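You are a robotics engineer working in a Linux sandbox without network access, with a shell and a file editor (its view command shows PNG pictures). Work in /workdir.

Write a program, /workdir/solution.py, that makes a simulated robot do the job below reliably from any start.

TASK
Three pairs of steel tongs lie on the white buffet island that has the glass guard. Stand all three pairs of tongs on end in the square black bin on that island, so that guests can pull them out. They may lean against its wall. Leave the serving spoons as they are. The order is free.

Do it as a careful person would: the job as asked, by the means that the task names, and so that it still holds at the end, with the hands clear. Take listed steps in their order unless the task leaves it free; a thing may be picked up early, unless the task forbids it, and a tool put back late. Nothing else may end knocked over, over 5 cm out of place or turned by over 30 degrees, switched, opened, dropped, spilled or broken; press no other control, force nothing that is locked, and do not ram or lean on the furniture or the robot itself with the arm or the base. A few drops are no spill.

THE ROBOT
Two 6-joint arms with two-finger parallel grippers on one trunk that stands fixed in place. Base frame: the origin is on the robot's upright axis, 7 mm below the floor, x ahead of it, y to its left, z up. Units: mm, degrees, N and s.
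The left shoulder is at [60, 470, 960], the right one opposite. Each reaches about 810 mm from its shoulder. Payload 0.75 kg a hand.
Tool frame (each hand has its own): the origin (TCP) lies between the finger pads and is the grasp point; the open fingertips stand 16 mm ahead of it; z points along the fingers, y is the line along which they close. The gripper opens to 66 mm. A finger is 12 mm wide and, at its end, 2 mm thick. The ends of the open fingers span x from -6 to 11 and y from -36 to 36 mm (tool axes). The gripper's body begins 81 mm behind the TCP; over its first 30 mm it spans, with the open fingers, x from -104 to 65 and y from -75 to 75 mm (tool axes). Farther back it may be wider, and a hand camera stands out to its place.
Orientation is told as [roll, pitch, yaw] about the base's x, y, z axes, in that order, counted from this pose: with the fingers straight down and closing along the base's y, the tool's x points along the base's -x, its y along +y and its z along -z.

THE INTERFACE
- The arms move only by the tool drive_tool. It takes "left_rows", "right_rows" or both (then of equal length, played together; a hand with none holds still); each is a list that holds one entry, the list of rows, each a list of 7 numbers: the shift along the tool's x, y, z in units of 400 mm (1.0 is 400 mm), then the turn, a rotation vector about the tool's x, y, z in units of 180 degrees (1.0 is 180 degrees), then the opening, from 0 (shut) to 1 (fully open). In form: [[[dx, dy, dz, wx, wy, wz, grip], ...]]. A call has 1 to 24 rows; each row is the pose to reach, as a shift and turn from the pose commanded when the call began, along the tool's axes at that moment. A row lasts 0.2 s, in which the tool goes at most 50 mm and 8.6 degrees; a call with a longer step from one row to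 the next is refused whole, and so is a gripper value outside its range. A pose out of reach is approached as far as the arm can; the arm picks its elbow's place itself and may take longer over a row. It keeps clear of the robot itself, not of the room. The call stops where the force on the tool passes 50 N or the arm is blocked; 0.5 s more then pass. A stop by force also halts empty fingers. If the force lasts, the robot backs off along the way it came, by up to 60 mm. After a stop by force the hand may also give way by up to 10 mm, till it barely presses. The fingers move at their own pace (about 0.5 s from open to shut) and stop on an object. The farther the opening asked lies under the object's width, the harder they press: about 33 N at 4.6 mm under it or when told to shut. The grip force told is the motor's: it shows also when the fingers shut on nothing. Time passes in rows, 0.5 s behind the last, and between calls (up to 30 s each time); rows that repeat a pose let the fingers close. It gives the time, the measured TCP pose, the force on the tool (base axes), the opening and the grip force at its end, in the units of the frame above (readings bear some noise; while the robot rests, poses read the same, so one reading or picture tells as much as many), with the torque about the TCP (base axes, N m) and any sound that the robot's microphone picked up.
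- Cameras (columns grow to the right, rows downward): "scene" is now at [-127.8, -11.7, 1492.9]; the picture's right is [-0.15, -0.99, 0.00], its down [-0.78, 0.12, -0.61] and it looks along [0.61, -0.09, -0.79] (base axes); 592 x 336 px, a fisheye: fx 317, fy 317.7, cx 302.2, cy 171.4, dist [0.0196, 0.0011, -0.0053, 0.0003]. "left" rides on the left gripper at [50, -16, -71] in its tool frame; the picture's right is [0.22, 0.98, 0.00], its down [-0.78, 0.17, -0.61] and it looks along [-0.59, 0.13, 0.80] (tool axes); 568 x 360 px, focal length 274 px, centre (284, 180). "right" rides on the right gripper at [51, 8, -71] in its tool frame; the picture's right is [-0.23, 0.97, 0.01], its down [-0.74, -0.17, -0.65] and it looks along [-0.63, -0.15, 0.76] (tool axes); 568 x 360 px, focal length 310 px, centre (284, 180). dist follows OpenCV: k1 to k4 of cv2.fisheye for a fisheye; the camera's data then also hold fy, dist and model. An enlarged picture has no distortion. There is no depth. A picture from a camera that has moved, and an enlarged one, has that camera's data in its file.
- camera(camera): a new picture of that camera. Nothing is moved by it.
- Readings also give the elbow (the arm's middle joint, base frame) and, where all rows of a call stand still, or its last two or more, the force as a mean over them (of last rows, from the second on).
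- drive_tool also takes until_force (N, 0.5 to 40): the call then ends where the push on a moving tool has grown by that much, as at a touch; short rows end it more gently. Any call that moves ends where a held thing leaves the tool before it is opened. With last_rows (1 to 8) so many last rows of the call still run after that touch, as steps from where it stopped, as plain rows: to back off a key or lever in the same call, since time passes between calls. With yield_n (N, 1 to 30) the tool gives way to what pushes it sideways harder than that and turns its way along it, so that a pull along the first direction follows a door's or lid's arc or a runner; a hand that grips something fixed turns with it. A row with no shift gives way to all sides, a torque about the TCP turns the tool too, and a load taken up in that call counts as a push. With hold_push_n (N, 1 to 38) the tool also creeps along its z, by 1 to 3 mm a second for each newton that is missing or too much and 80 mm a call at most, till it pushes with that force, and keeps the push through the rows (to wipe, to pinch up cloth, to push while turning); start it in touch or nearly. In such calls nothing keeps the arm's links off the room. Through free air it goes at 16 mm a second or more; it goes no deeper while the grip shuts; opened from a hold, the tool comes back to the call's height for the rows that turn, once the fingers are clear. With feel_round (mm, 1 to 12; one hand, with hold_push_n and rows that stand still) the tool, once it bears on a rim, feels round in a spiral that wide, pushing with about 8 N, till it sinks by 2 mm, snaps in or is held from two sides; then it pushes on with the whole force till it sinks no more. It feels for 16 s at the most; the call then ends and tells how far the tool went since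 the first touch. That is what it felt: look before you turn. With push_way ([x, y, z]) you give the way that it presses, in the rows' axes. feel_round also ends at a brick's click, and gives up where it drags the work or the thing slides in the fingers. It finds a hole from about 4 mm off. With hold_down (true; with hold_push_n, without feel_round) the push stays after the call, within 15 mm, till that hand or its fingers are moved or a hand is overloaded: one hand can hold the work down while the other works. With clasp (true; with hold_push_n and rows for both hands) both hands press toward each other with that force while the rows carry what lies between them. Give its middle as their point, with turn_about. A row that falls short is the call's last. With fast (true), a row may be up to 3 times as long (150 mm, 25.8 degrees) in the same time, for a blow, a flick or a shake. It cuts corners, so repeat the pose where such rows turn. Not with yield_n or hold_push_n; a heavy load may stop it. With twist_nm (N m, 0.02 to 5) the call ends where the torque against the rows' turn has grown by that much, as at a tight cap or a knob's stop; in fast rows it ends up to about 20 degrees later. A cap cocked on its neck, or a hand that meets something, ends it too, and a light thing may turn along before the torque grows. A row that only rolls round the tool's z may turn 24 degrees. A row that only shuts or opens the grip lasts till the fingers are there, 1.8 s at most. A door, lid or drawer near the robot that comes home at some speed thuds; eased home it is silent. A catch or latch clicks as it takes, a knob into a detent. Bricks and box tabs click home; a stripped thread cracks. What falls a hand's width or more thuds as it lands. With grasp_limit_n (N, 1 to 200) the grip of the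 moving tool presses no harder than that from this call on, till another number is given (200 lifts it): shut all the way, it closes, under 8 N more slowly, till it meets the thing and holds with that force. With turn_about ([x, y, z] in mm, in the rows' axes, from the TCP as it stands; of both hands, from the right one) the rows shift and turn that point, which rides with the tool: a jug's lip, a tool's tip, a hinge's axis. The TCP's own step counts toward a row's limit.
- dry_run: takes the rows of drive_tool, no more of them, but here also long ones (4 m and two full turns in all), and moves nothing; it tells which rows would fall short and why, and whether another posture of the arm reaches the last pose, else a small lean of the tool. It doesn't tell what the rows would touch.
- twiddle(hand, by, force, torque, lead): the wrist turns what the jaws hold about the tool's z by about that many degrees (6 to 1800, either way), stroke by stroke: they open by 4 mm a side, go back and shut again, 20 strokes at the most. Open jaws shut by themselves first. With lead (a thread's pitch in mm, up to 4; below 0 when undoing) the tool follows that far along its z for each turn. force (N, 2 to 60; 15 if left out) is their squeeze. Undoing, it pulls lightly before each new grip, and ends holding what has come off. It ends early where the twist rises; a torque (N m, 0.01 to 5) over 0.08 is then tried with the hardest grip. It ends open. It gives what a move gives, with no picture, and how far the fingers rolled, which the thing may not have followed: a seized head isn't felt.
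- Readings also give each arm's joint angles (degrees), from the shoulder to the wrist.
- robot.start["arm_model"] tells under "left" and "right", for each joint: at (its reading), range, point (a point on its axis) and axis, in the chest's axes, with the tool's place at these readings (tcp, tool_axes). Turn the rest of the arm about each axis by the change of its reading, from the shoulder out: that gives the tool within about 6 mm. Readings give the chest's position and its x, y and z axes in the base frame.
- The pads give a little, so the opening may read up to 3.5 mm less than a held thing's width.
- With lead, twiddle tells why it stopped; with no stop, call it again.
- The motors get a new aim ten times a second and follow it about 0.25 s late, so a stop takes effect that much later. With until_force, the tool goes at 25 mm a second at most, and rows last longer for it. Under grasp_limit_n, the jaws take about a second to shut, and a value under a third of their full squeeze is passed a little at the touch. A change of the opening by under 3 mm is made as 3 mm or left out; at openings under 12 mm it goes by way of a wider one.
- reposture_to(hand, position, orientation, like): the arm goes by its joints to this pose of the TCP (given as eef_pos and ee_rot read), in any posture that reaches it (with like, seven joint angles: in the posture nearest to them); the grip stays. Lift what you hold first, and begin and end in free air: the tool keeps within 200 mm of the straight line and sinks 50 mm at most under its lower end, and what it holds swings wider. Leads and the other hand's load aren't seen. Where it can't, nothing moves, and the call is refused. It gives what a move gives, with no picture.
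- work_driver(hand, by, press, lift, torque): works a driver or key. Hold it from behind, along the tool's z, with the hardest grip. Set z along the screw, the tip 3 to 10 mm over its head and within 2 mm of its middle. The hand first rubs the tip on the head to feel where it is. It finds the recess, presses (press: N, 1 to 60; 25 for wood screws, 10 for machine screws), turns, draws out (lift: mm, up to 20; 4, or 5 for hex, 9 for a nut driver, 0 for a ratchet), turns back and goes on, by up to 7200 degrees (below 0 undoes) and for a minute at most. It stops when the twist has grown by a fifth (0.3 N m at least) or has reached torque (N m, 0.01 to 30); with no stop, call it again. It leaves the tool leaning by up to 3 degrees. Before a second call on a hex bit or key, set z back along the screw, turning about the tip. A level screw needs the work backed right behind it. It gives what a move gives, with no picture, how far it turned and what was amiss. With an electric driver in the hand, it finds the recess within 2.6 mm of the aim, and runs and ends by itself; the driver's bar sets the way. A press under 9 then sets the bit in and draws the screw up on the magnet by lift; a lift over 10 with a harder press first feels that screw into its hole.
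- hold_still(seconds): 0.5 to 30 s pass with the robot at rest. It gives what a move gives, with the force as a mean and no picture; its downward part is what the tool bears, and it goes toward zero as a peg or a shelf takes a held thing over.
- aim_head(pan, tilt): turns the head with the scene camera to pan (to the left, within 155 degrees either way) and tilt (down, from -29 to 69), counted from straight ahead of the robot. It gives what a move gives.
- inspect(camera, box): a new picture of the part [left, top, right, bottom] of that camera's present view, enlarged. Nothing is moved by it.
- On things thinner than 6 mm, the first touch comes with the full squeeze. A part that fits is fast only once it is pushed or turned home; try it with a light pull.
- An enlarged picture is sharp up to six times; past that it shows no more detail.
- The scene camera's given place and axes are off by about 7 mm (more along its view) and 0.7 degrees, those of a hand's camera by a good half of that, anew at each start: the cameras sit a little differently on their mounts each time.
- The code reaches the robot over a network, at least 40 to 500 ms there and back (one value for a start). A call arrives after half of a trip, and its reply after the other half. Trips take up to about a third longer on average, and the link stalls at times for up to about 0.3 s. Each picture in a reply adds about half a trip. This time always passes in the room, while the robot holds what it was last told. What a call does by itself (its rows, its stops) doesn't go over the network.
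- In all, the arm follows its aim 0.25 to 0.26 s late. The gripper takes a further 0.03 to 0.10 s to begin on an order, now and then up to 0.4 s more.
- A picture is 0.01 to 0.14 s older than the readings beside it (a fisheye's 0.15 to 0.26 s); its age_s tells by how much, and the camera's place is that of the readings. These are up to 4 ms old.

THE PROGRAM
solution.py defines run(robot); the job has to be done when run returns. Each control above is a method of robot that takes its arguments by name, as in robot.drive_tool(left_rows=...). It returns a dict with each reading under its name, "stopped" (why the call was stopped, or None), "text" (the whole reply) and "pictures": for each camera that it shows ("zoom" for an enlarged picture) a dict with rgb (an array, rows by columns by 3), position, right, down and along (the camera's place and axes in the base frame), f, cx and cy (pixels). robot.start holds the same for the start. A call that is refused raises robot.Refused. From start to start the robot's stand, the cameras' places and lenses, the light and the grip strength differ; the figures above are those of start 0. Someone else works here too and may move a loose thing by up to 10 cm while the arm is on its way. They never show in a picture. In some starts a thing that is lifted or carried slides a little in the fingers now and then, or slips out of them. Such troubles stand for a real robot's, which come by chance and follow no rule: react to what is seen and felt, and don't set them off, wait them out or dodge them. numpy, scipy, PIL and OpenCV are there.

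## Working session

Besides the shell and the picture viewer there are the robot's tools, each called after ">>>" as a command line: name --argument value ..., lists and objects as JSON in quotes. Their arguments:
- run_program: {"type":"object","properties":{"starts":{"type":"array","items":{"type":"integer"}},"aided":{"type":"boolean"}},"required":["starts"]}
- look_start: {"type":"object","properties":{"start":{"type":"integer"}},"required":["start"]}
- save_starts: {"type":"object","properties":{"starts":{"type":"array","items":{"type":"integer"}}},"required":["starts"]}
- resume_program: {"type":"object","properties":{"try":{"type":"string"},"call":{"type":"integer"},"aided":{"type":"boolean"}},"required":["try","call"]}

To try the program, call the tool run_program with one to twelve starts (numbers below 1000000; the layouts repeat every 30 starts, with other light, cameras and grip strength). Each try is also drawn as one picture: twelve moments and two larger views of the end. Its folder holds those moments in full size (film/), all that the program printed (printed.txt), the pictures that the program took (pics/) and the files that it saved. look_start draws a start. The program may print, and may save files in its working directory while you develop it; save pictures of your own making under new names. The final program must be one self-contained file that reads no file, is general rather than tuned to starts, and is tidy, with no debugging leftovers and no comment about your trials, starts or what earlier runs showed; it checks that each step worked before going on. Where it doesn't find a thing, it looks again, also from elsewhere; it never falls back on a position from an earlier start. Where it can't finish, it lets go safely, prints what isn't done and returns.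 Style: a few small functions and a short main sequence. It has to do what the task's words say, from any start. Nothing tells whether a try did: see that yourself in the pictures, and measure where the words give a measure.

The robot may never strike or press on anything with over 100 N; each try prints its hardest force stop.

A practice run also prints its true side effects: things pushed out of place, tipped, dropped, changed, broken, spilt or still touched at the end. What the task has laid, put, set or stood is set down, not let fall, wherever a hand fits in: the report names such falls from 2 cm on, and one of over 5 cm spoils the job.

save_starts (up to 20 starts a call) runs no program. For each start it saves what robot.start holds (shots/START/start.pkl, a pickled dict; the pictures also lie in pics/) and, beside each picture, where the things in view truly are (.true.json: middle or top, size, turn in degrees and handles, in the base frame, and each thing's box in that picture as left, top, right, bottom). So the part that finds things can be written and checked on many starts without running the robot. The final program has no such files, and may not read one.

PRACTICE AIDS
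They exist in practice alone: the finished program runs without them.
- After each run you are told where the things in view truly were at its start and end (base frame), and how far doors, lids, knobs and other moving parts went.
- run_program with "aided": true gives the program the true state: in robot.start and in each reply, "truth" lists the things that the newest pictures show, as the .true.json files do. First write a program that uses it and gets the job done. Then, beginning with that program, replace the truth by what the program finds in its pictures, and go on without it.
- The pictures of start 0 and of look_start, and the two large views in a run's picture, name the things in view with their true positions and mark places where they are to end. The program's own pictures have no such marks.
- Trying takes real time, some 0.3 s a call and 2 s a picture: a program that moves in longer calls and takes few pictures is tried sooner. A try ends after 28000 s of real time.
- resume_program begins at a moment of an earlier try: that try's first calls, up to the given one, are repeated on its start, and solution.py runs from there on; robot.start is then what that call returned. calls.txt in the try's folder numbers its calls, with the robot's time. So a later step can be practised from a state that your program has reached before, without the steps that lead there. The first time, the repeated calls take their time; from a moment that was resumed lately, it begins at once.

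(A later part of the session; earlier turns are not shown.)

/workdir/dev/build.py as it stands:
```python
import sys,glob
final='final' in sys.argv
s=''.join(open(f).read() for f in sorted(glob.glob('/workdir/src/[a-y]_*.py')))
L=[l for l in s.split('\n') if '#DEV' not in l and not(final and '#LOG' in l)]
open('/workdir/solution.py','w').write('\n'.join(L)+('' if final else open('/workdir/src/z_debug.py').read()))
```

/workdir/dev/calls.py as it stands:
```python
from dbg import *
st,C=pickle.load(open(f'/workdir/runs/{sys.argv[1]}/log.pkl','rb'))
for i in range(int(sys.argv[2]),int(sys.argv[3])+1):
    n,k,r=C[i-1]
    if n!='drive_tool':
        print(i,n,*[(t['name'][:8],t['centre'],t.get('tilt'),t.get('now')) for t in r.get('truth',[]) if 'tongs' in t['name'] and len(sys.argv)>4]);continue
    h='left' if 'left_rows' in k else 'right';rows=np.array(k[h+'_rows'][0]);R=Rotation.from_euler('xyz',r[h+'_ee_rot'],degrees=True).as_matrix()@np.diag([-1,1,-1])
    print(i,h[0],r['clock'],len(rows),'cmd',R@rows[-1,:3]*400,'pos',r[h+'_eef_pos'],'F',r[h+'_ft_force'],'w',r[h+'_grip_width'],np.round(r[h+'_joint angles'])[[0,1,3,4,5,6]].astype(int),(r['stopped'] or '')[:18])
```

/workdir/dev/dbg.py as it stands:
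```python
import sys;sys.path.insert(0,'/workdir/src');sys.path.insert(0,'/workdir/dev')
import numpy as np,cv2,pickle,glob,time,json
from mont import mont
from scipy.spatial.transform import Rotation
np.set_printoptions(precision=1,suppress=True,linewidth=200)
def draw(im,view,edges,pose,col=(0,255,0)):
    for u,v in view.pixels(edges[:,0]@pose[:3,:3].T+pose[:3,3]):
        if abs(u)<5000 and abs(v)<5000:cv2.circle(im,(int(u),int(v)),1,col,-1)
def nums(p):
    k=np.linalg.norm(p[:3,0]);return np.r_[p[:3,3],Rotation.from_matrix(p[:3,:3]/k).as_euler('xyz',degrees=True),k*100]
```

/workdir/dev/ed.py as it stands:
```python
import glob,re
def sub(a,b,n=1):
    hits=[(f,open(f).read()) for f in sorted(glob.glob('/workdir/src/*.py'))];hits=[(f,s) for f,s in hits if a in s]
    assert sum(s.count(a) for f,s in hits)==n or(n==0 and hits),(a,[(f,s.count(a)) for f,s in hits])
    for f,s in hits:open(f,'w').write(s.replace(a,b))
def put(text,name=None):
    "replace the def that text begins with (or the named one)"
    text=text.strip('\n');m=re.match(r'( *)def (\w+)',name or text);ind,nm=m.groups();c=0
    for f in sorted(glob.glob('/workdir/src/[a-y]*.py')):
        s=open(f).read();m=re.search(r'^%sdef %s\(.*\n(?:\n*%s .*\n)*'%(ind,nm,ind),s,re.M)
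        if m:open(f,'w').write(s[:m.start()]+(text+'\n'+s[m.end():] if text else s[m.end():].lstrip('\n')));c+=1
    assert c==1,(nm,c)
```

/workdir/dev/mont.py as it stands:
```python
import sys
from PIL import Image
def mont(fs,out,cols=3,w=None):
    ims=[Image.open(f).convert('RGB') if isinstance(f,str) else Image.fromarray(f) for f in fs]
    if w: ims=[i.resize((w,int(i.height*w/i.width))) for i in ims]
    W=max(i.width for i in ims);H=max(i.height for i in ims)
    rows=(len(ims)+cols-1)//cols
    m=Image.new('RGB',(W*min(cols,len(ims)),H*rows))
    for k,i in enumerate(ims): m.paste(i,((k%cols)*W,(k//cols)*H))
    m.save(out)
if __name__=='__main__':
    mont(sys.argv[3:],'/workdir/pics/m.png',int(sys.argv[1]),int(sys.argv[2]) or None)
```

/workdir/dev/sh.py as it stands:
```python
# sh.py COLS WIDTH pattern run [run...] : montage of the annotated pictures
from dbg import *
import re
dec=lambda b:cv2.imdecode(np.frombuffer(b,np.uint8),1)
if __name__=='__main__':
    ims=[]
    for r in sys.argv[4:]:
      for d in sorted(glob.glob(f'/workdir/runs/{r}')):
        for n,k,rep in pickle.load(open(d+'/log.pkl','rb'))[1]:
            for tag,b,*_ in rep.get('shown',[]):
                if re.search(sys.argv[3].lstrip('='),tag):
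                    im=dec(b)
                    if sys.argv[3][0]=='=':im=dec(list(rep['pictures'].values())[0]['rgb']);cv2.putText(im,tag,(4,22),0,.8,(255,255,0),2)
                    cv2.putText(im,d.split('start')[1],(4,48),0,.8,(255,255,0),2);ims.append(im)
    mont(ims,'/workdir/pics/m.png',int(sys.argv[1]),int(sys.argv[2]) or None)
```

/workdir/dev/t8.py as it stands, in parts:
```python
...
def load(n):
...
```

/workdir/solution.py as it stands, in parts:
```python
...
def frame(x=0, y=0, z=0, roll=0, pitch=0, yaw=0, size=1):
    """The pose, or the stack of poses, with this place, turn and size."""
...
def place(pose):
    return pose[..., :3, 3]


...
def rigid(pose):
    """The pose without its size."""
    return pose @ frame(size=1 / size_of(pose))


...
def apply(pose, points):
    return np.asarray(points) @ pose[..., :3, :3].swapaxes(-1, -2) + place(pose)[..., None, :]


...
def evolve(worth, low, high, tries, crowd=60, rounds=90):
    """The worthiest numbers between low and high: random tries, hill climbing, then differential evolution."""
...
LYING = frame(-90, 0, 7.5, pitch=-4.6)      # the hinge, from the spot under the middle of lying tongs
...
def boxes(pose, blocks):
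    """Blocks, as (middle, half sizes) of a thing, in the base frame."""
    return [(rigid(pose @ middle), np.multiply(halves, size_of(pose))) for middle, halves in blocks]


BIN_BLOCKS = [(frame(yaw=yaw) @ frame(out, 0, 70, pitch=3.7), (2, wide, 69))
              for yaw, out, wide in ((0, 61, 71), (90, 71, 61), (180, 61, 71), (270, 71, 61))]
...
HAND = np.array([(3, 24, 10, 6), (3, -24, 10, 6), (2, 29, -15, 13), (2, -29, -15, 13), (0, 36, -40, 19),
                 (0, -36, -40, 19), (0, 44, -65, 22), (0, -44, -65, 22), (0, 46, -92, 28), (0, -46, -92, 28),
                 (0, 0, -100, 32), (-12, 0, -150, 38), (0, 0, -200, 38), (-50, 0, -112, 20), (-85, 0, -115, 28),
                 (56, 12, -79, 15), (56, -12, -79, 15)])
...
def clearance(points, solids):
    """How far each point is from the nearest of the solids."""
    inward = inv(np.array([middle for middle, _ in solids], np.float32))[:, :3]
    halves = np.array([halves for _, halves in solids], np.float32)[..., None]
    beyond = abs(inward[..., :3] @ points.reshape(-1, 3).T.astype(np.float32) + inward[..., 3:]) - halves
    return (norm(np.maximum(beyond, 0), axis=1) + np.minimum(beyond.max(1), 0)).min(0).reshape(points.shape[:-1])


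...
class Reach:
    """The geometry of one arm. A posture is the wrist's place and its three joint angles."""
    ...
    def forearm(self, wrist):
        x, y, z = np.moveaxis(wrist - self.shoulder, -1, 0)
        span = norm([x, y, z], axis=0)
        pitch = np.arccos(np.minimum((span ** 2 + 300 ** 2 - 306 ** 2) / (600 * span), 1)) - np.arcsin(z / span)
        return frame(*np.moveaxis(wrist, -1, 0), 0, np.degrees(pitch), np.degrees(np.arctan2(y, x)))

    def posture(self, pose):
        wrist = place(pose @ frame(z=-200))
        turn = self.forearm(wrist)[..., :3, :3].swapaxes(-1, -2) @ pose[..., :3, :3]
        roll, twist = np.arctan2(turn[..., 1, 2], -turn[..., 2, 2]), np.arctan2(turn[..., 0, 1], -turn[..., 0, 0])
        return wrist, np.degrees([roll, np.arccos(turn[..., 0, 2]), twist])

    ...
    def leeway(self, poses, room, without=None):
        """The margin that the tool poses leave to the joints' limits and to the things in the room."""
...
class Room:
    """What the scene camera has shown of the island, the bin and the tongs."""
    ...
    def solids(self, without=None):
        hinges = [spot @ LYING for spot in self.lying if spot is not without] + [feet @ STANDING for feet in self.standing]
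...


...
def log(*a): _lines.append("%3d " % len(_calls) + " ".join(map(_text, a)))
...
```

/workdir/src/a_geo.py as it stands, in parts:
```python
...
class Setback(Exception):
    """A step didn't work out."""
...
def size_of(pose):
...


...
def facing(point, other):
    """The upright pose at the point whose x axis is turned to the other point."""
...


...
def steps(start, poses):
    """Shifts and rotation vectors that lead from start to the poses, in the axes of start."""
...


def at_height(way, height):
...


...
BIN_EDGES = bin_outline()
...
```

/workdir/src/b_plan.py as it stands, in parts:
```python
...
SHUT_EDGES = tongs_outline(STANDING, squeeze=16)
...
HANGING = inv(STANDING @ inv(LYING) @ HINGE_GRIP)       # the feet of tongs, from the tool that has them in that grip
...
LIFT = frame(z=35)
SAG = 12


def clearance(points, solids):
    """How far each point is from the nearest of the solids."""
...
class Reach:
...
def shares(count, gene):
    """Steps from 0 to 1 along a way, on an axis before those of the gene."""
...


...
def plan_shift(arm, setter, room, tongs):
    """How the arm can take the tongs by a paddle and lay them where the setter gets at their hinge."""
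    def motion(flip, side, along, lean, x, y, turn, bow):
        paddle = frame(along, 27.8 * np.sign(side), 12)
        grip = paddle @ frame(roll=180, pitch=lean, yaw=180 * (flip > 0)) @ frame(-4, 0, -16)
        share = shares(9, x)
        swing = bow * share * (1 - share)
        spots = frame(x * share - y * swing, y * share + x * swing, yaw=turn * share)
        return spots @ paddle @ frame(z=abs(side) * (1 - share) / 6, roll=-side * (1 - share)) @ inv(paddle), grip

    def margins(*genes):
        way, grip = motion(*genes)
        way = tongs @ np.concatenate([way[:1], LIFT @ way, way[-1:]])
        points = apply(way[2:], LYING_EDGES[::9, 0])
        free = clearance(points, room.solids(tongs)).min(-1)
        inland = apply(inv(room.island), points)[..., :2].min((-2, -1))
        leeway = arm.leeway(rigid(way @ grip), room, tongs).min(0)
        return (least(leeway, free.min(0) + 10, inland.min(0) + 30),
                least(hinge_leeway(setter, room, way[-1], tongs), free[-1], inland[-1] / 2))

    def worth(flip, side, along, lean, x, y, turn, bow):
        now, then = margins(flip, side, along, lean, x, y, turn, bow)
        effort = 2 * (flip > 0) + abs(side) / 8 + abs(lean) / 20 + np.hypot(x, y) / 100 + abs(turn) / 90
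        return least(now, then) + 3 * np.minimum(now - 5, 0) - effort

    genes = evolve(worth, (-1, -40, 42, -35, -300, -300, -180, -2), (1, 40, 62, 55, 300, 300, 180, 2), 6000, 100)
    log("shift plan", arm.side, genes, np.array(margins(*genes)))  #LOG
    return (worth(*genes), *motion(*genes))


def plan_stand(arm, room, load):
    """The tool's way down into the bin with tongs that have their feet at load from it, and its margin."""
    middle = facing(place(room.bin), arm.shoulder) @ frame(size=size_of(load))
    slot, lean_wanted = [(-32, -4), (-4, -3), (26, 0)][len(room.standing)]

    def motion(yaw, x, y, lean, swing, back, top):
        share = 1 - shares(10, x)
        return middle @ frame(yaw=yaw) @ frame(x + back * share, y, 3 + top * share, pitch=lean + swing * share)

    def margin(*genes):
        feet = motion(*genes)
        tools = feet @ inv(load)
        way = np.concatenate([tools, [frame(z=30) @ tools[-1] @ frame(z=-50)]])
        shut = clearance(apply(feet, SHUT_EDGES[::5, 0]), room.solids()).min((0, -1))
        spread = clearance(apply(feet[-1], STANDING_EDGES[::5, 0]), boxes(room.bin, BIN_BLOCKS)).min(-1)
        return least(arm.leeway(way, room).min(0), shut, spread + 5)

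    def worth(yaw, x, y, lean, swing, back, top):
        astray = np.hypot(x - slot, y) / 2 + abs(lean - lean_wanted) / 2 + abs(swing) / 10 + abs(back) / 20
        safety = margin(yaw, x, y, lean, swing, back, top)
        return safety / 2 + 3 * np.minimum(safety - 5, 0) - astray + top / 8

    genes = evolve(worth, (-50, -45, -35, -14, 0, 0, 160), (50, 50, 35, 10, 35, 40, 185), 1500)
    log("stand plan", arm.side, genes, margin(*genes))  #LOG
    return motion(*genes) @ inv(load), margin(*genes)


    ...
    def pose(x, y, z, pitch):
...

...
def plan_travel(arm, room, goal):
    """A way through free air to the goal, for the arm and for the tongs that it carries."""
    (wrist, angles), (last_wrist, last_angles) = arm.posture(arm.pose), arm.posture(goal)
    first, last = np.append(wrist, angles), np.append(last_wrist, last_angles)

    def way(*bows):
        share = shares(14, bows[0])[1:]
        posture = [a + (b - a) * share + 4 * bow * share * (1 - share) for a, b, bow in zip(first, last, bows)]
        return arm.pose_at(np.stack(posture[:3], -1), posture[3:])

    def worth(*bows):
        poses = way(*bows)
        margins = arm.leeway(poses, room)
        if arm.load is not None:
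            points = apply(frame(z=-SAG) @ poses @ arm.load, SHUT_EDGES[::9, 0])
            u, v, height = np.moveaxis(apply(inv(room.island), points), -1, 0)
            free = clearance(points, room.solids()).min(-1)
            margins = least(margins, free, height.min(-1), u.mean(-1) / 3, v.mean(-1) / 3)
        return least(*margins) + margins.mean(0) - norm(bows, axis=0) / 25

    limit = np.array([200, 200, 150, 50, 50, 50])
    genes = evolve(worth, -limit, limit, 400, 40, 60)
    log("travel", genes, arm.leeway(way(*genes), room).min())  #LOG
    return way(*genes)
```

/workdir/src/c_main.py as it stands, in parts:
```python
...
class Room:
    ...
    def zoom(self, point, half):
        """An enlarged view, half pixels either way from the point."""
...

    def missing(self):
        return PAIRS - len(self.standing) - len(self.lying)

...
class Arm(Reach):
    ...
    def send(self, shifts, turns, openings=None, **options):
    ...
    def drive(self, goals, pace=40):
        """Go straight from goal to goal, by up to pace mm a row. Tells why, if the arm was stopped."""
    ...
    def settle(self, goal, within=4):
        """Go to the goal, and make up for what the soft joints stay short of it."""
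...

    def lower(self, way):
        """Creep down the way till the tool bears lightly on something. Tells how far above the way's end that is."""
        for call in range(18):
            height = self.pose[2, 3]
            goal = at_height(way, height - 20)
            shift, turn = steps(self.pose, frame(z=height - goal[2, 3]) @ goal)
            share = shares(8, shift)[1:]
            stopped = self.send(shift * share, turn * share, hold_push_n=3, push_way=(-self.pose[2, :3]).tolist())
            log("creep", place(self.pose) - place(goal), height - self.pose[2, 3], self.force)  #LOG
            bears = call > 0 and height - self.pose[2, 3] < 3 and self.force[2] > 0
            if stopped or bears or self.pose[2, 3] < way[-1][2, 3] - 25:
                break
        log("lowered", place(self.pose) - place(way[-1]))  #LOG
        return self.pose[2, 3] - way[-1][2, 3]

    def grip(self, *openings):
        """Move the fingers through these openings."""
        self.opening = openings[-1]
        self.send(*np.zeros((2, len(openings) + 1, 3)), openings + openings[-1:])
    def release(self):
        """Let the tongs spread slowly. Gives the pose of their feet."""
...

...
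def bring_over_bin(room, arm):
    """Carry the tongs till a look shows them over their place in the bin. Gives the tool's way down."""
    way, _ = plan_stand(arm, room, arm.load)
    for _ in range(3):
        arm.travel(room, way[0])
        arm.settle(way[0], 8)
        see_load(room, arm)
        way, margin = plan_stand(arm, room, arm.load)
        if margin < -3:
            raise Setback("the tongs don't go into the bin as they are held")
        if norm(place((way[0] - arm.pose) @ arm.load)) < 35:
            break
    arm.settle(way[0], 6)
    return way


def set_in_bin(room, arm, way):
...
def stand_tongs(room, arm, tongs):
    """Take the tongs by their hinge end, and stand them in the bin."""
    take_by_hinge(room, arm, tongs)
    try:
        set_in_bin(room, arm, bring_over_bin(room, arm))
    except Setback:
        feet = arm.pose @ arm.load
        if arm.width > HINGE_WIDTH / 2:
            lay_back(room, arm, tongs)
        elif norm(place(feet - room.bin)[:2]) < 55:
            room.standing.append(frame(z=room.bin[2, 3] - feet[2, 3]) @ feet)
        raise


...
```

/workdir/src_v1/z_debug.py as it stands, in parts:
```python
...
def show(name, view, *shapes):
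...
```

```bash
cd /workdir/dev; awk '$1>=177 && $1<=200' ../runs/017_start43/out.txt | cut -c1-110; python3 calls.py 017_start43 179 198; echo; awk '$1>=178 && $1<=198' ../runs/017_start37/out.txt | grep -v ' fit ' | cut -c1-110; python3 sh.py 3 520 '^(17[89]|18[0-9])_' 017_start43
```

```text
178 bin [511 -200 896 0 0 99 93] 0.72 moved 0.41
178 lying [319 285 0 0 0 -179 94] 0.43
178 lying [379 296 0 0 0 -113 94] 0.25
178 stand plan right [-23 26 0 0 0 0 185] 13
178 stand plan left [5 30 14 10 13 0 185] 2
178 direct [-198]
178 shift plan right [1 31 42 53 -53 15 -39 1] [1 18]
178 direct [-964]
178 shift plan right [1 27 49 40 123 212 -109 -1] [-13 -1]
178 travel [-7 -21 -16 -27 -17 3] 14
180 settled 0.00 [0 2 8] [0 -1 0]
181 bin [511 -200 896 0 0 100 93] 0.71 moved 0.47
182 sight [-2 8 -4 -1 3 -5 100] 0.74 111
182 offset [-9 1 -8]
183 settled 1.00 [-1 3 4] [0 -1 1]
184 sight [8 -2 -6 0 1 -1 100] 0.80 76
184 offset [-8 11 -14]
185 settled 1.00 [4 0 -1] [0 1 0]
186 width 1.9
189 settled 3 [3 3 2] [0 0 1]
191 creep [1 0 32] 6 [20 6 0]
192 creep [0 -1 26] 6 [-16 -4 0]
193 creep [0 0 9] 17 [-20 -5 3]
194 creep [2 0 9] -0.20 [0 -1 8]
194 lowered [2 0 9]
196 travel [14 -141 4 -50 -23 -50] 25
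200 bin [479 -154 889 0 0 114 93] 0.71 moved 40
200 lying [440 267 0 0 0 149 95] 0.58
200 lying [412 214 0 0 0 170 93] 0.26
200 stand plan right [-27 26 0 0 0 0 185] 12
200 stand plan left [27 27 8 7 15 0 185] 5
200 direct [13]
200 travel [0 0 0 0 0 0] 29
179 r 335.6 22 cmd [ -82.9  389.5 -141.6] pos [629.5, -320.6, 974.7] F [-21.7, -4.9, -5.1] w 40.4 [ 11  32  63  12  62 -82] 
180 r 337.1 4 cmd [ 30.9 101.4  38.1] pos [693.2, -227.3, 979.2] F [-32.2, -7.2, -5.2] w 40.4 [ 13  52  34  31  64 -98] 
181 inspect
182 camera
183 r 339.5 5 cmd [-47.6  81.4   5. ] pos [664.7, -144.5, 959.3] F [-30.2, -9.8, -0.5] w 40.4 [  16   56   38   56   61 -114] 
184 camera
185 r 341.1 3 cmd [ -1.7  14.  -43.2] pos [662.2, -127.9, 918.1] F [-20.9, -8.7, 2.3] w 40.4 [  17   59   39   59   58 -118] 
186 r 342.3 2 cmd [0. 0. 0.] pos [662.6, -127.4, 917.8] F [5.3, -0.1, 4.9] w 1.9 [  18   59   39   59   58 -118] 
187 r 343.3 2 cmd [ 2.2 -3.2 33. ] pos [661.3, -128.2, 927.4] F [-16.0, -5.0, -6.4] w 1.9 [  18   59   36   57   60 -113] 
188 r 344.3 2 cmd [ 2.3 -2.8 23.5] pos [663.4, -129.7, 935.7] F [-2.6, 0.9, -8.9] w 1.9 [  17   59   35   56   61 -111] 
189 r 345.2 1 cmd [-0.3 -1.5 15.1] pos [664.1, -130.9, 955.7] F [32.1, 9.4, -1.5] w 1.9 [  17   58   35   56   61 -112] 
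190 r 347.6 8 cmd [-14.1 -38.9 -15.5] pos [684.3, -168.8, 950.4] F [33.6, 10.3, -2.0] w 1.9 [ 17  49  49  45  46 -61] 
191 r 349.6 7 cmd [ 0.3 -0.4  0. ] pos [685.5, -168.7, 944.4] F [20.3, 6.0, -0.4] w 1.9 [ 17  49  51  48  44 -64] 
192 r 351.6 7 cmd [-0.9 -0.5  0. ] pos [684.9, -170.2, 938.8] F [-16.4, -3.7, 0.1] w 1.9 [ 17  49  52  48  43 -65] 
193 r 353.6 7 cmd [-0.3  1.   0. ] pos [684.8, -169.4, 921.5] F [-19.5, -4.7, 2.8] w 1.9 [ 17  50  52  49  43 -66] 
194 r 355.7 7 cmd [-0.2  0.2  0. ] pos [686.4, -168.8, 921.7] F [0.0, -0.9, 7.8] w 1.9 [ 17  51  52  50  42 -67] 
195 r 357.9 3 cmd [0. 0. 0.] pos [686.5, -168.7, 921.8] F [-2.4, -0.2, 0.0] w 29.8 [ 17  51  52  50  42 -67] 
196 r 359.1 3 cmd [ 1.   0.7 30. ] pos [685.1, -170.7, 927.6] F [-21.0, -6.5, -3.4] w 29.8 [ 17  51  50  46  45 -62] 
197 r 364.5 22 cmd [-219.3  104.   503.9] pos [433.8, -633.2, 1105.2] F [14.2, -3.9, 4.2] w 29.8 [-12  -4  92 -26  74 -56] 
198 r 367.1 10 cmd [  1.7 157.5 152.7] pos [290.7, -475.2, 1155.9] F [1.2, -1.1, -8.8] w 29.8 [ -2 -21  93   0 108  -2] 

178 sight [-5 1 2 0 0 -1 100] 0.90 77
178 offset [17 -2 10]
179 creep [-2 3 30] 2 [-10 4 0]
180 creep [-1 1 11] 19 [-14 6 -1]
181 creep [3 -1 -3] 14 [2 -2 6]
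182 creep [2 0 -8] 5 [2 -2 12]
183 creep [2 0 -8] 0.10 [7 -1 8]
183 lowered [2 0 -8]
184    ! - heard: thud
184 width 18
186 settled 2 [1 3 0] [0 0 0]
186 stand plan right [-16 26 0 2 0 7 185] 5
186 travel [-14 -47 28 -23 -13 -9] 28
190 settled 2 [4 0 2] [0 1 0]
192 bin [447 -377 919 0 0 89 95] 0.69 moved 0.31
192 in hand [-26 5 -6 1 3 -5 92] 1.10 18
192 stand plan right [-4 31 -6 -6 0 25 185] -0.10
192 travel [27 -8 16 -50 -16 -20] 30
195 settled 1.00 [-2 -2 -1] [0 0 0]
197 bin [447 -377 919 0 0 89 95] 0.63 moved 0.08
197 in hand [-29 3 -8 2 7 -2 92] 1.02 18
197 stand plan right [-13 26 0 -6 0 16 185] -3
197 lay back [101 -4 66 -176 62 2 92] [7 20 28 27 23 22 22 22 22 21 20 18]
197 travel [-4 -5 -5 -50 -19 4] 7
```

View /workdir/pics/m.png

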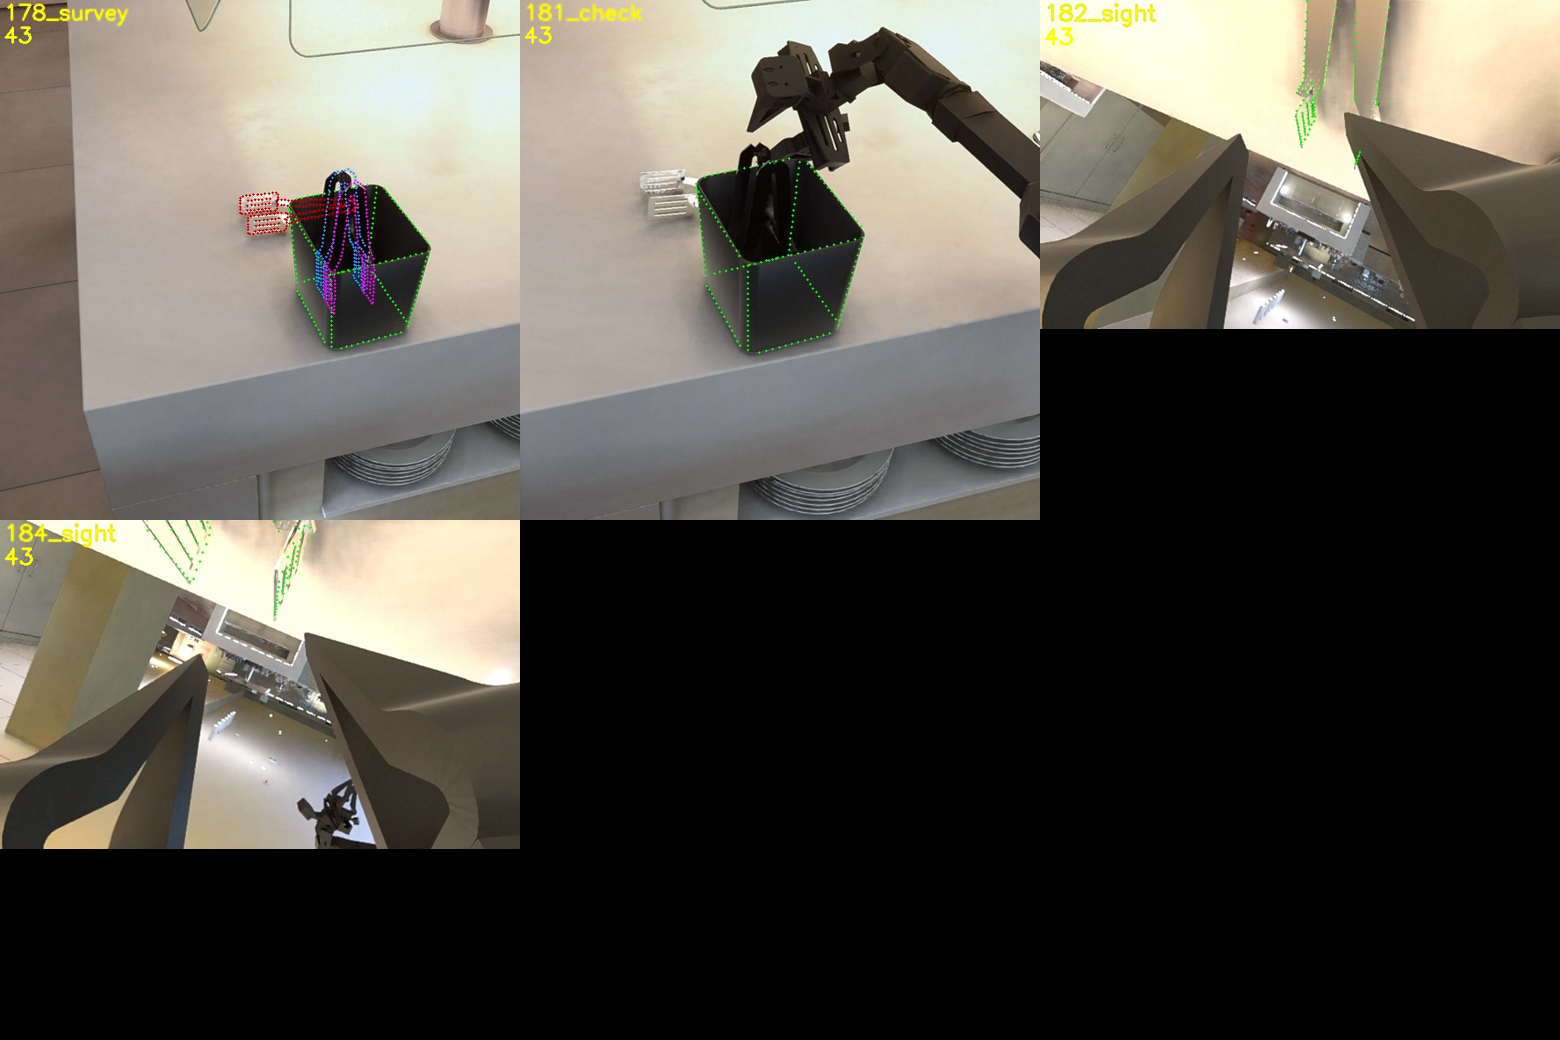

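```bash
cd /workdir/dev; cat dbg.py; python3 - <<'EOF'
from dbg import *
import solution as S
from solution import *
st,C=pickle.load(open('/workdir/runs/017_start43/log.pkl','rb'))
arm=Reach(np.add(st["chest position"], st["arm_model"]['right']["point"][1]))
def binof(r):
    t=[t for t in r.get('truth',[]) if t['name']=='left peel bin'];return t[0] if t else None
b0=binof(C[180][2]);print(b0)
for i in (180,183,185,189,190,194):
    r=C[i-1][2];pose=frame(*r['right_eef_pos'],*r['right_ee_rot'])@frame(pitch=180)
    wrist,_=arm.posture(pose)
    balls=np.concatenate([apply(pose,HAND[:,:3]),apply(arm.forearm(wrist),[(-70,0,0),(-115,0,0),(-160,0,0)])]);rad=np.append(HAND[:,3],(35,35,35))
    for b in (b0,binof(r)):
        if b is None:continue
        B=frame(b['centre'][0],b['centre'][1],b['centre'][2]-64.6,yaw=b.get('yaw',b.get('turn')),size=.93)
        print(i,b['centre'],np.round(clearance(balls,boxes(B,BIN_BLOCKS))-rad)[6:].astype(int))
    print('   wrist',wrist,'elbow',r['right_elbow'],'bin in tool',apply(inv(pose),[place(B)+[0,0,129]]))
EOF
ls ../runs/017_start43/film ../runs/017_start43/pics | grep -E '^(18[3-9]|0?[0-9]{1,2}[._])' | head -40
```

```text
import sys;sys.path.insert(0,'/workdir/src');sys.path.insert(0,'/workdir/dev')
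import numpy as np,cv2,pickle,glob,time,json
from mont import mont
from scipy.spatial.transform import Rotation
np.set_printoptions(precision=1,suppress=True,linewidth=200)
def draw(im,view,edges,pose,col=(0,255,0)):
    for u,v in view.pixels(edges[:,0]@pose[:3,:3].T+pose[:3,3]):
        if abs(u)<5000 and abs(v)<5000:cv2.circle(im,(int(u),int(v)),1,col,-1)
def nums(p):
    k=np.linalg.norm(p[:3,0]);return np.r_[p[:3,3],Rotation.from_matrix(p[:3,:3]/k).as_euler('xyz',degrees=True),k*100]
{'name': 'left peel bin', 'centre': [507.0, -202.0, 958.0], 'size': [127.0, 147.0, 132.0], 'yaw': -81.0, 'tilt': 0, 'foot_top_z': [892.0, 1024.0]}
180 [507.0, -202.0, 958.0] [ 27 100  19  95  50  61 100  55  58  97 112 101 101 101]
180 [507.0, -202.0, 958.0] [ 27 100  19  95  50  61 100  55  58  97 112 101 101 101]
   wrist [ 615.6 -339.7 1125.3] elbow [325.1, -408.0, 1099.9] bin in tool [[-106.8  133.2  -89.6]]
183 [507.0, -202.0, 958.0] [13 84 -5 71 25  7 39 23 28 65 85 47 53 60]
183 [490.0, -179.0, 958.0] [20 91  5 79 36 32 69 28 32 81 99 72 74 75]
   wrist [ 617.1 -309.1 1062.4] elbow [330.1, -392.1, 1080.8] bin in tool [[-107.6  116.6 -102.5]]
185 [507.0, -202.0, 958.0] [17 89 -1 74 29  0 17 15 -5 68 89 22 29 37]
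185 [487.0, -173.0, 958.0] [ 25  95   7  81  38  27  59  22   4  82 101  58  58  58]
   wrist [ 618.2 -294.7 1019.2] elbow [335.0, -383.9, 1062.2] bin in tool [[-131.8   98.  -128.9]]
189 [507.0, -202.0, 958.0] [16 87 -3 73 28  3 28 22 25 68 87 35 41 48]
189 [487.0, -172.0, 958.0] [ 21  92   6  80  37  31  69  27  29  82 100  69  67  67]
   wrist [ 618.4 -296.9 1057.4] elbow [331.9, -385.9, 1071.1] bin in tool [[-109.3  117.4 -108.5]]
190 [507.0, -202.0, 958.0] [21 86 -2 69 23 10 32 57 76 24 45 49 58 68]
190 [488.0, -167.0, 958.0] [ 22 105   6  96  46  49  78  68  80  55  79  79  78  87]
   wrist [ 597.2 -303.2 1070.2] elbow [313.8, -390.9, 1112.2] bin in tool [[   5.8  165.7 -127.4]]
194 [507.0, -202.0, 958.0] [24 89  1 72 26  3 17 49 60 27 48 35 45 57]
194 [488.0, -167.0, 958.0] [ 25 107   8  99  49  46  70  62  66  58  82  69  68  77]
   wrist [ 597.3 -304.3 1038.7] elbow [318.0, -390.1, 1104.1] bin in tool [[ -19.   166.7 -146.1]]
00_0s.png
01_29s.png
02_46s.png
03_76s.png
04_98s.png
05_125s.png
06_148s.png
07_197s.png
08_234s.png
09_295s.png
10_354s.png
11_432s.png
000_left.json
000_left.png
000_right.json
000_right.png
000_scene.json
000_scene.png
002_right.json
002_right.png
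004_left.json
004_left.png
006_scene.json
006_scene.png
007_zoom.json
007_zoom.png
008_zoom.json
008_zoom.png
011_zoom.json
011_zoom.png
012_left.json
012_left.png
014_left.json
014_left.png
034_zoom.json
034_zoom.png
037_zoom.json
037_zoom.png
038_right.json
038_right.png
```

```bash
cd /workdir/dev; cat > /tmp/t13.py <<'EOF'
from dbg import *
import solution as S
from solution import *
st,C=pickle.load(open('/workdir/runs/017_start43/log.pkl','rb'))
arm=Reach(np.add(st["chest position"], st["arm_model"]['right']["point"][1]));arm.side='right'
room=Room(None)
sh=C[177][2]['shown'][0][2];room.bin,tongs=sh[0],sh[1];room.standing=sh[2:];room.lying=[tongs]
room.island=C[6][2]['shown'][0][2][1];room.island[2,3]=room.bin[2,3]
print(nums(room.bin),nums(tongs),nums(room.island))
def parts(poses):
    wrist,(roll,bend,twist)=arm.posture(poses);span=norm(wrist-arm.shoulder,axis=-1)
    balls=np.concatenate([apply(poses,HAND[:,:3]),apply(arm.forearm(wrist),[(-70,0,0),(-160,0,0)])],-2);radii=np.append(HAND[:,3],(35,35))
    free=clearance(balls,room.solids(tongs))-radii;above=(balls[...,2]-radii-room.island[2,3])[...,4:]
    return 605-span,free.min(-1),free.argmin(-1),above.min(-1)
def tool(flip,side,along,lean,yaw,which):
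    return rigid(tongs@frame(along,27.8*np.sign(which),12,yaw=yaw)@frame(z=abs(side)/6,roll=-side)@frame(roll=180,pitch=lean,yaw=180*(flip>0))@frame(-4,0,-16))
for lo,hi in [((-1,-40,42,-35,0,-1),(1,40,62,55,0,1)),((-1,-50,36,-35,0,-1),(1,50,75,70,0,1)),((-1,-40,42,-35,-15,-1),(1,40,62,55,15,1)),((-1,-40,42,-35,-30,-1),(1,40,62,55,30,1))]:
    g=evolve(lambda *g:arm.leeway(tool(*g),room,tongs),lo,hi,6000,100)
    print(g,arm.leeway(tool(*g),room,tongs).round(1),np.array(parts(tool(*g))))
print('hinge grips with yaw')
for yaw in (0,-20,-30,-40,-50):
  for lean in (35,45):
    t=rigid(tongs@LYING@frame(22,yaw=yaw)@frame(roll=180,pitch=-lean)@frame(-2,0,-7));print(yaw,lean,arm.leeway(t,room,tongs).round(1),np.array(parts(t)))
EOF
python3 - < /tmp/t13.py; grep -h 'shift plan' ../runs/01[347]_*/out.txt | awk '{print $(NF-1)}' | tr -d '[' | sort -n | uniq -c | awk '{printf "%s:%s ",$2,$1}'
```

```text
[ 510.6 -200.2  895.7    0.     0.    99.5   93.4] [ 711.1 -169.2  895.7    0.     0.    96.1   93.6] [394.8 124.4 895.7   0.    0.  -84.9 100. ]
[ 0.9 30.2 42.  52.2  0.   0.2] 3.1 [6.6 4.9 8.  8.9]
[ 0.6 49.2 36.  41.   0.  -1. ] 5.8 [ 7.5 11.8 12.   1.3]
[  1.  40.  42.  55. -15.  -1.] 7.5 [ 8.2 15.4 12.   1.8]
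[ -0.8  40.   42.  -35.   15.3   0.5] 6.2 [7.9 8.8 9.  8.2]
hinge grips with yaw
0 35 -165.7 [-82.9  55.6  12.   19. ]
0 45 -157.5 [-78.8  79.6  12.   -6.7]
-20 35 -85.7 [-42.9  47.8  12.   19.6]
-20 45 -57.9 [-29.   57.5   9.   -6. ]
-30 35 -49.9 [-24.9  42.2   9.   20.5]
-30 45 -13.1 [-6.4 43.4  9.  -5.1]
-40 35 -18.7 [-9.4 33.5  9.  21.6]
-40 45 5.7 [13.4 30.8  9.  -3.9]
-50 35 6.2 [ 3.2 28.5  9.  22.9]
-50 45 6.8 [29.5 21.6  9.  -2.5]
-137:2 -135:1 -134:1 -129:1 -128:1 -127:1 -126:1 -120:1 -107:1 -104:1 -97:1 -91:1 -89:1 -83:1 -82:1 -76:1 -74:1 -72:1 -70:1 -63:1 -60:1 -54:1 -47:2 -43:1 -41:3 -38:1 -35:3 -34:3 -33:2 -31:1 -30:1 -29:2 -28:1 -26:1 -25:3 -24:2 -22:2 -21:2 -20:1 -19:1 -17:1 -15:1 -14:1 -13:1 -9:1 -5:1 -4:1 -3:4 -2:8 0:2 1:1 2:1 4:1 5:26 6:4 7:2 9:4 10:8 11:6 12:4 14:3 15:7 16:5 17:3 18:2 19:3 20:4 21:7 22:12 23:10 24:38 25:28 
```

```bash
cd /workdir/dev; sed -e '/^for lo,hi/,$d' /tmp/t13.py > /tmp/t13b.py; cat >> /tmp/t13b.py <<'EOF'
for f in (-1,1):
 for yw,sd,al,ln in ((15,40,42,55),(25,40,42,55),(35,40,42,55),(25,40,38,60),(25,48,38,60)):
    lo,hi=(f,0,al,-ln,-yw,1),(f,sd,62,ln,yw,1)
    def w(*g):
        a,b,c,d=parts(tool(*g));return np.min([2*a+5,b,2*d+20],0)
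    g=evolve(w,lo,hi,6000,100)
    print(g,arm.leeway(tool(*g),room,tongs).round(1),np.array(parts(tool(*g))),arm.posture(tool(*g))[1])
EOF
python3 - < /tmp/t13b.py
```

```text
[ 510.6 -200.2  895.7    0.     0.    99.5   93.4] [ 711.1 -169.2  895.7    0.     0.    96.1   93.6] [394.8 124.4 895.7   0.    0.  -84.9 100. ]
[ -1.   40.   42.  -52.    6.9   1. ] 3.1 [ 4.8 14.5  9.  -2.7] [59.9 63.7 54.7]
[ -1.   40.   42.  -52.    6.9   1. ] 3.1 [ 4.8 14.5  9.  -2.7] [59.9 63.7 54.7]
[ -1.   40.   42.  -52.    6.9   1. ] 3.1 [ 4.8 14.5  9.  -2.7] [59.9 63.7 54.7]
[ -1.  40.  38. -52.   7.   1.] 3.1 [ 4.8 14.6  9.  -2.7] [60.  64.1 54.4]
[ -1.   47.4  38.  -42.   17.9   1. ] 5.8 [ 6.6 18.2  9.  -0.9] [57.4 62.4 44.8]
[ 1.  29.  42.  55.   0.2  1. ] 0.1 [1.4 7.9 8.  4.7] [  56.5   66.7 -108.7]
[ 1.  29.  42.  55.   0.2  1. ] 0.1 [1.4 7.9 8.  4.7] [  56.5   66.7 -108.7]
[ 1.  29.  42.  55.   0.2  1. ] 0.1 [1.4 7.9 8.  4.7] [  56.5   66.7 -108.7]
[ 1.  27.6 38.  60.  -2.1  1. ] -0.7 [ 1.8  8.6  8.  -3.5] [  61.7   67.2 -110.2]
[ 1.  27.6 38.  60.  -2.1  1. ] -0.7 [ 1.8  8.6  8.  -3.5] [  61.7   67.2 -110.2]
```

```bash
cd /workdir/dev; cat > /tmp/e2.py <<'EOF'
from ed import *
sub("slot, lean_wanted = [(-32, -4), (-4, -3), (26, 0)][len(room.standing)]","entry, slot, lean_wanted = SLOTS[len(room.standing)]")
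sub('''        return middle @ frame(yaw=yaw) @ frame(x + back * share, y, 3 + top * share, pitch=lean + swing * share)
''','''        feet = frame(x + back * np.minimum(2 * share, 1), y, 3 + top * share, pitch=lean + swing * share)
        return middle @ frame(yaw=yaw) @ feet
''')
sub("astray = np.hypot(x - slot, y) / 2 + abs(lean - lean_wanted) / 2 + abs(swing) / 10 + abs(back) / 20",
    "astray = abs(x + back - entry) / 3 + np.hypot(x - slot, y) / 2 + abs(lean - lean_wanted) / 2 + swing / 10")
sub("SAG = 12\n","""SAG = 12
# For each pair in turn: how far from the bin's middle toward the arm it goes in and is set down, and its lean.
SLOTS = [(-15, -32, -4), (15, -5, -3), (33, 26, 0)]
""")
sub("(-1, -40, 42, -35, -300","(-1, -40, 42, -52, -300")
put('''
    def lower(self, way):
        """Creep down the way till the tool bears lightly on something. Tells how far above the way's end that is."""
        stalls = 0
        for call in range(20):
            height = self.pose[2, 3]
            goal = at_height(way, height - 20)
            shift, turn = steps(self.pose, frame(z=height - goal[2, 3]) @ goal)
            share = shares(8, shift)[1:]
            stopped = self.send(shift * share, turn * share, hold_push_n=3, push_way=(-self.pose[2, :3]).tolist())
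            log("creep", place(self.pose) - place(goal), height - self.pose[2, 3], self.force)  #LOG
            short = self.pose[2, 3] - way[-1][2, 3]
            stalls = stalls + 1 if call > 0 and height - self.pose[2, 3] < 3 and self.force[2] > 0 else 0
            if stopped or stalls > (short > 14) or short < -25:
                break
        log("lowered", place(self.pose) - place(way[-1]))  #LOG
        return short
''')
sub('''    def missing(self):
''','''    def add_standing(self, feet):
        """Note that tongs have been let go in the bin, where they come to rest upright."""
        spot = (*place(feet)[:2], self.bin[2, 3])
        self.standing.append(facing(spot, place(feet @ frame(1))) @ frame(size=size_of(feet)))

    def missing(self):
''')
sub('''            break
    arm.settle(way[0], 6)
    return way
''','''            break
    return way
''')
put('''
def set_in_bin(room, arm):
    """Lower the tongs to the bin's floor and let go. If they end too high or too low, lift them out and try beside."""
    for aside in ((0, 0, 0), (6, 0, 0), (0, 14, 0), (0, -14, 0), (-8, 0, 0)):
        way = bring_over_bin(room, arm)
        way = frame(*(way[-1] @ arm.load)[:3, :3] @ aside) @ way
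        arm.settle(way[0], 6)
        short = arm.lower(way)
        show("down", room.zoom(place(room.bin) + (0, 0, 120), 55), (SHUT_EDGES, arm.pose @ arm.load), (BIN_EDGES[:1], room.bin))  #LOG
        if -12 - norm(aside) < short < 18:
            clear = frame(z=35) @ arm.pose
            room.add_standing(arm.release())
            return arm.settle(clear, 10)
        arm.drive(way[way[:, 2, 3] > arm.pose[2, 3]][::-1], 15)
    raise Setback("the tongs don't bear on the bin's floor")
''')
sub("set_in_bin(room, arm, bring_over_bin(room, arm))","set_in_bin(room, arm)")
sub("room.standing.append(frame(z=room.bin[2, 3] - feet[2, 3]) @ feet)","room.add_standing(feet)")
EOF
python3 - < /tmp/e2.py && python3 build.py && python3 -c "import solution" && sed -e '/^def parts/,$d' /tmp/t13.py > /tmp/t13c.py && cat >> /tmp/t13c.py <<'EOF'
for i in range(4):plan_shift(arm,arm,room,tongs)
for n in (2,1,0):
    room.standing=room.standing[:n];plan_stand(arm,room,frame(size=.93)@HANGING)
print('\n'.join(S._lines))
EOF
python3 - < /tmp/t13c.py
```

```text
[ 510.6 -200.2  895.7    0.     0.    99.5   93.4] [ 711.1 -169.2  895.7    0.     0.    96.1   93.6] [394.8 124.4 895.7   0.    0.  -84.9 100. ]
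  0 shift plan right [-1 35 61 -51 -106 18 -42 1] [3 20]
  0 shift plan right [-1 35 61 -51 -60 24 -40 1] [3 20]
  0 shift plan right [-1 35 62 -51 -67 16 -44 1] [3 21]
  0 shift plan right [0 35 62 -51 -89 13 -47 1] [3 22]
  0 stand plan right [-27 26 0 0 0 7 185] 13
  0 stand plan right [-24 -5 0 -3 0 20 185] 11
  0 stand plan right [-22 -32 0 -4 0 17 185] 9
```

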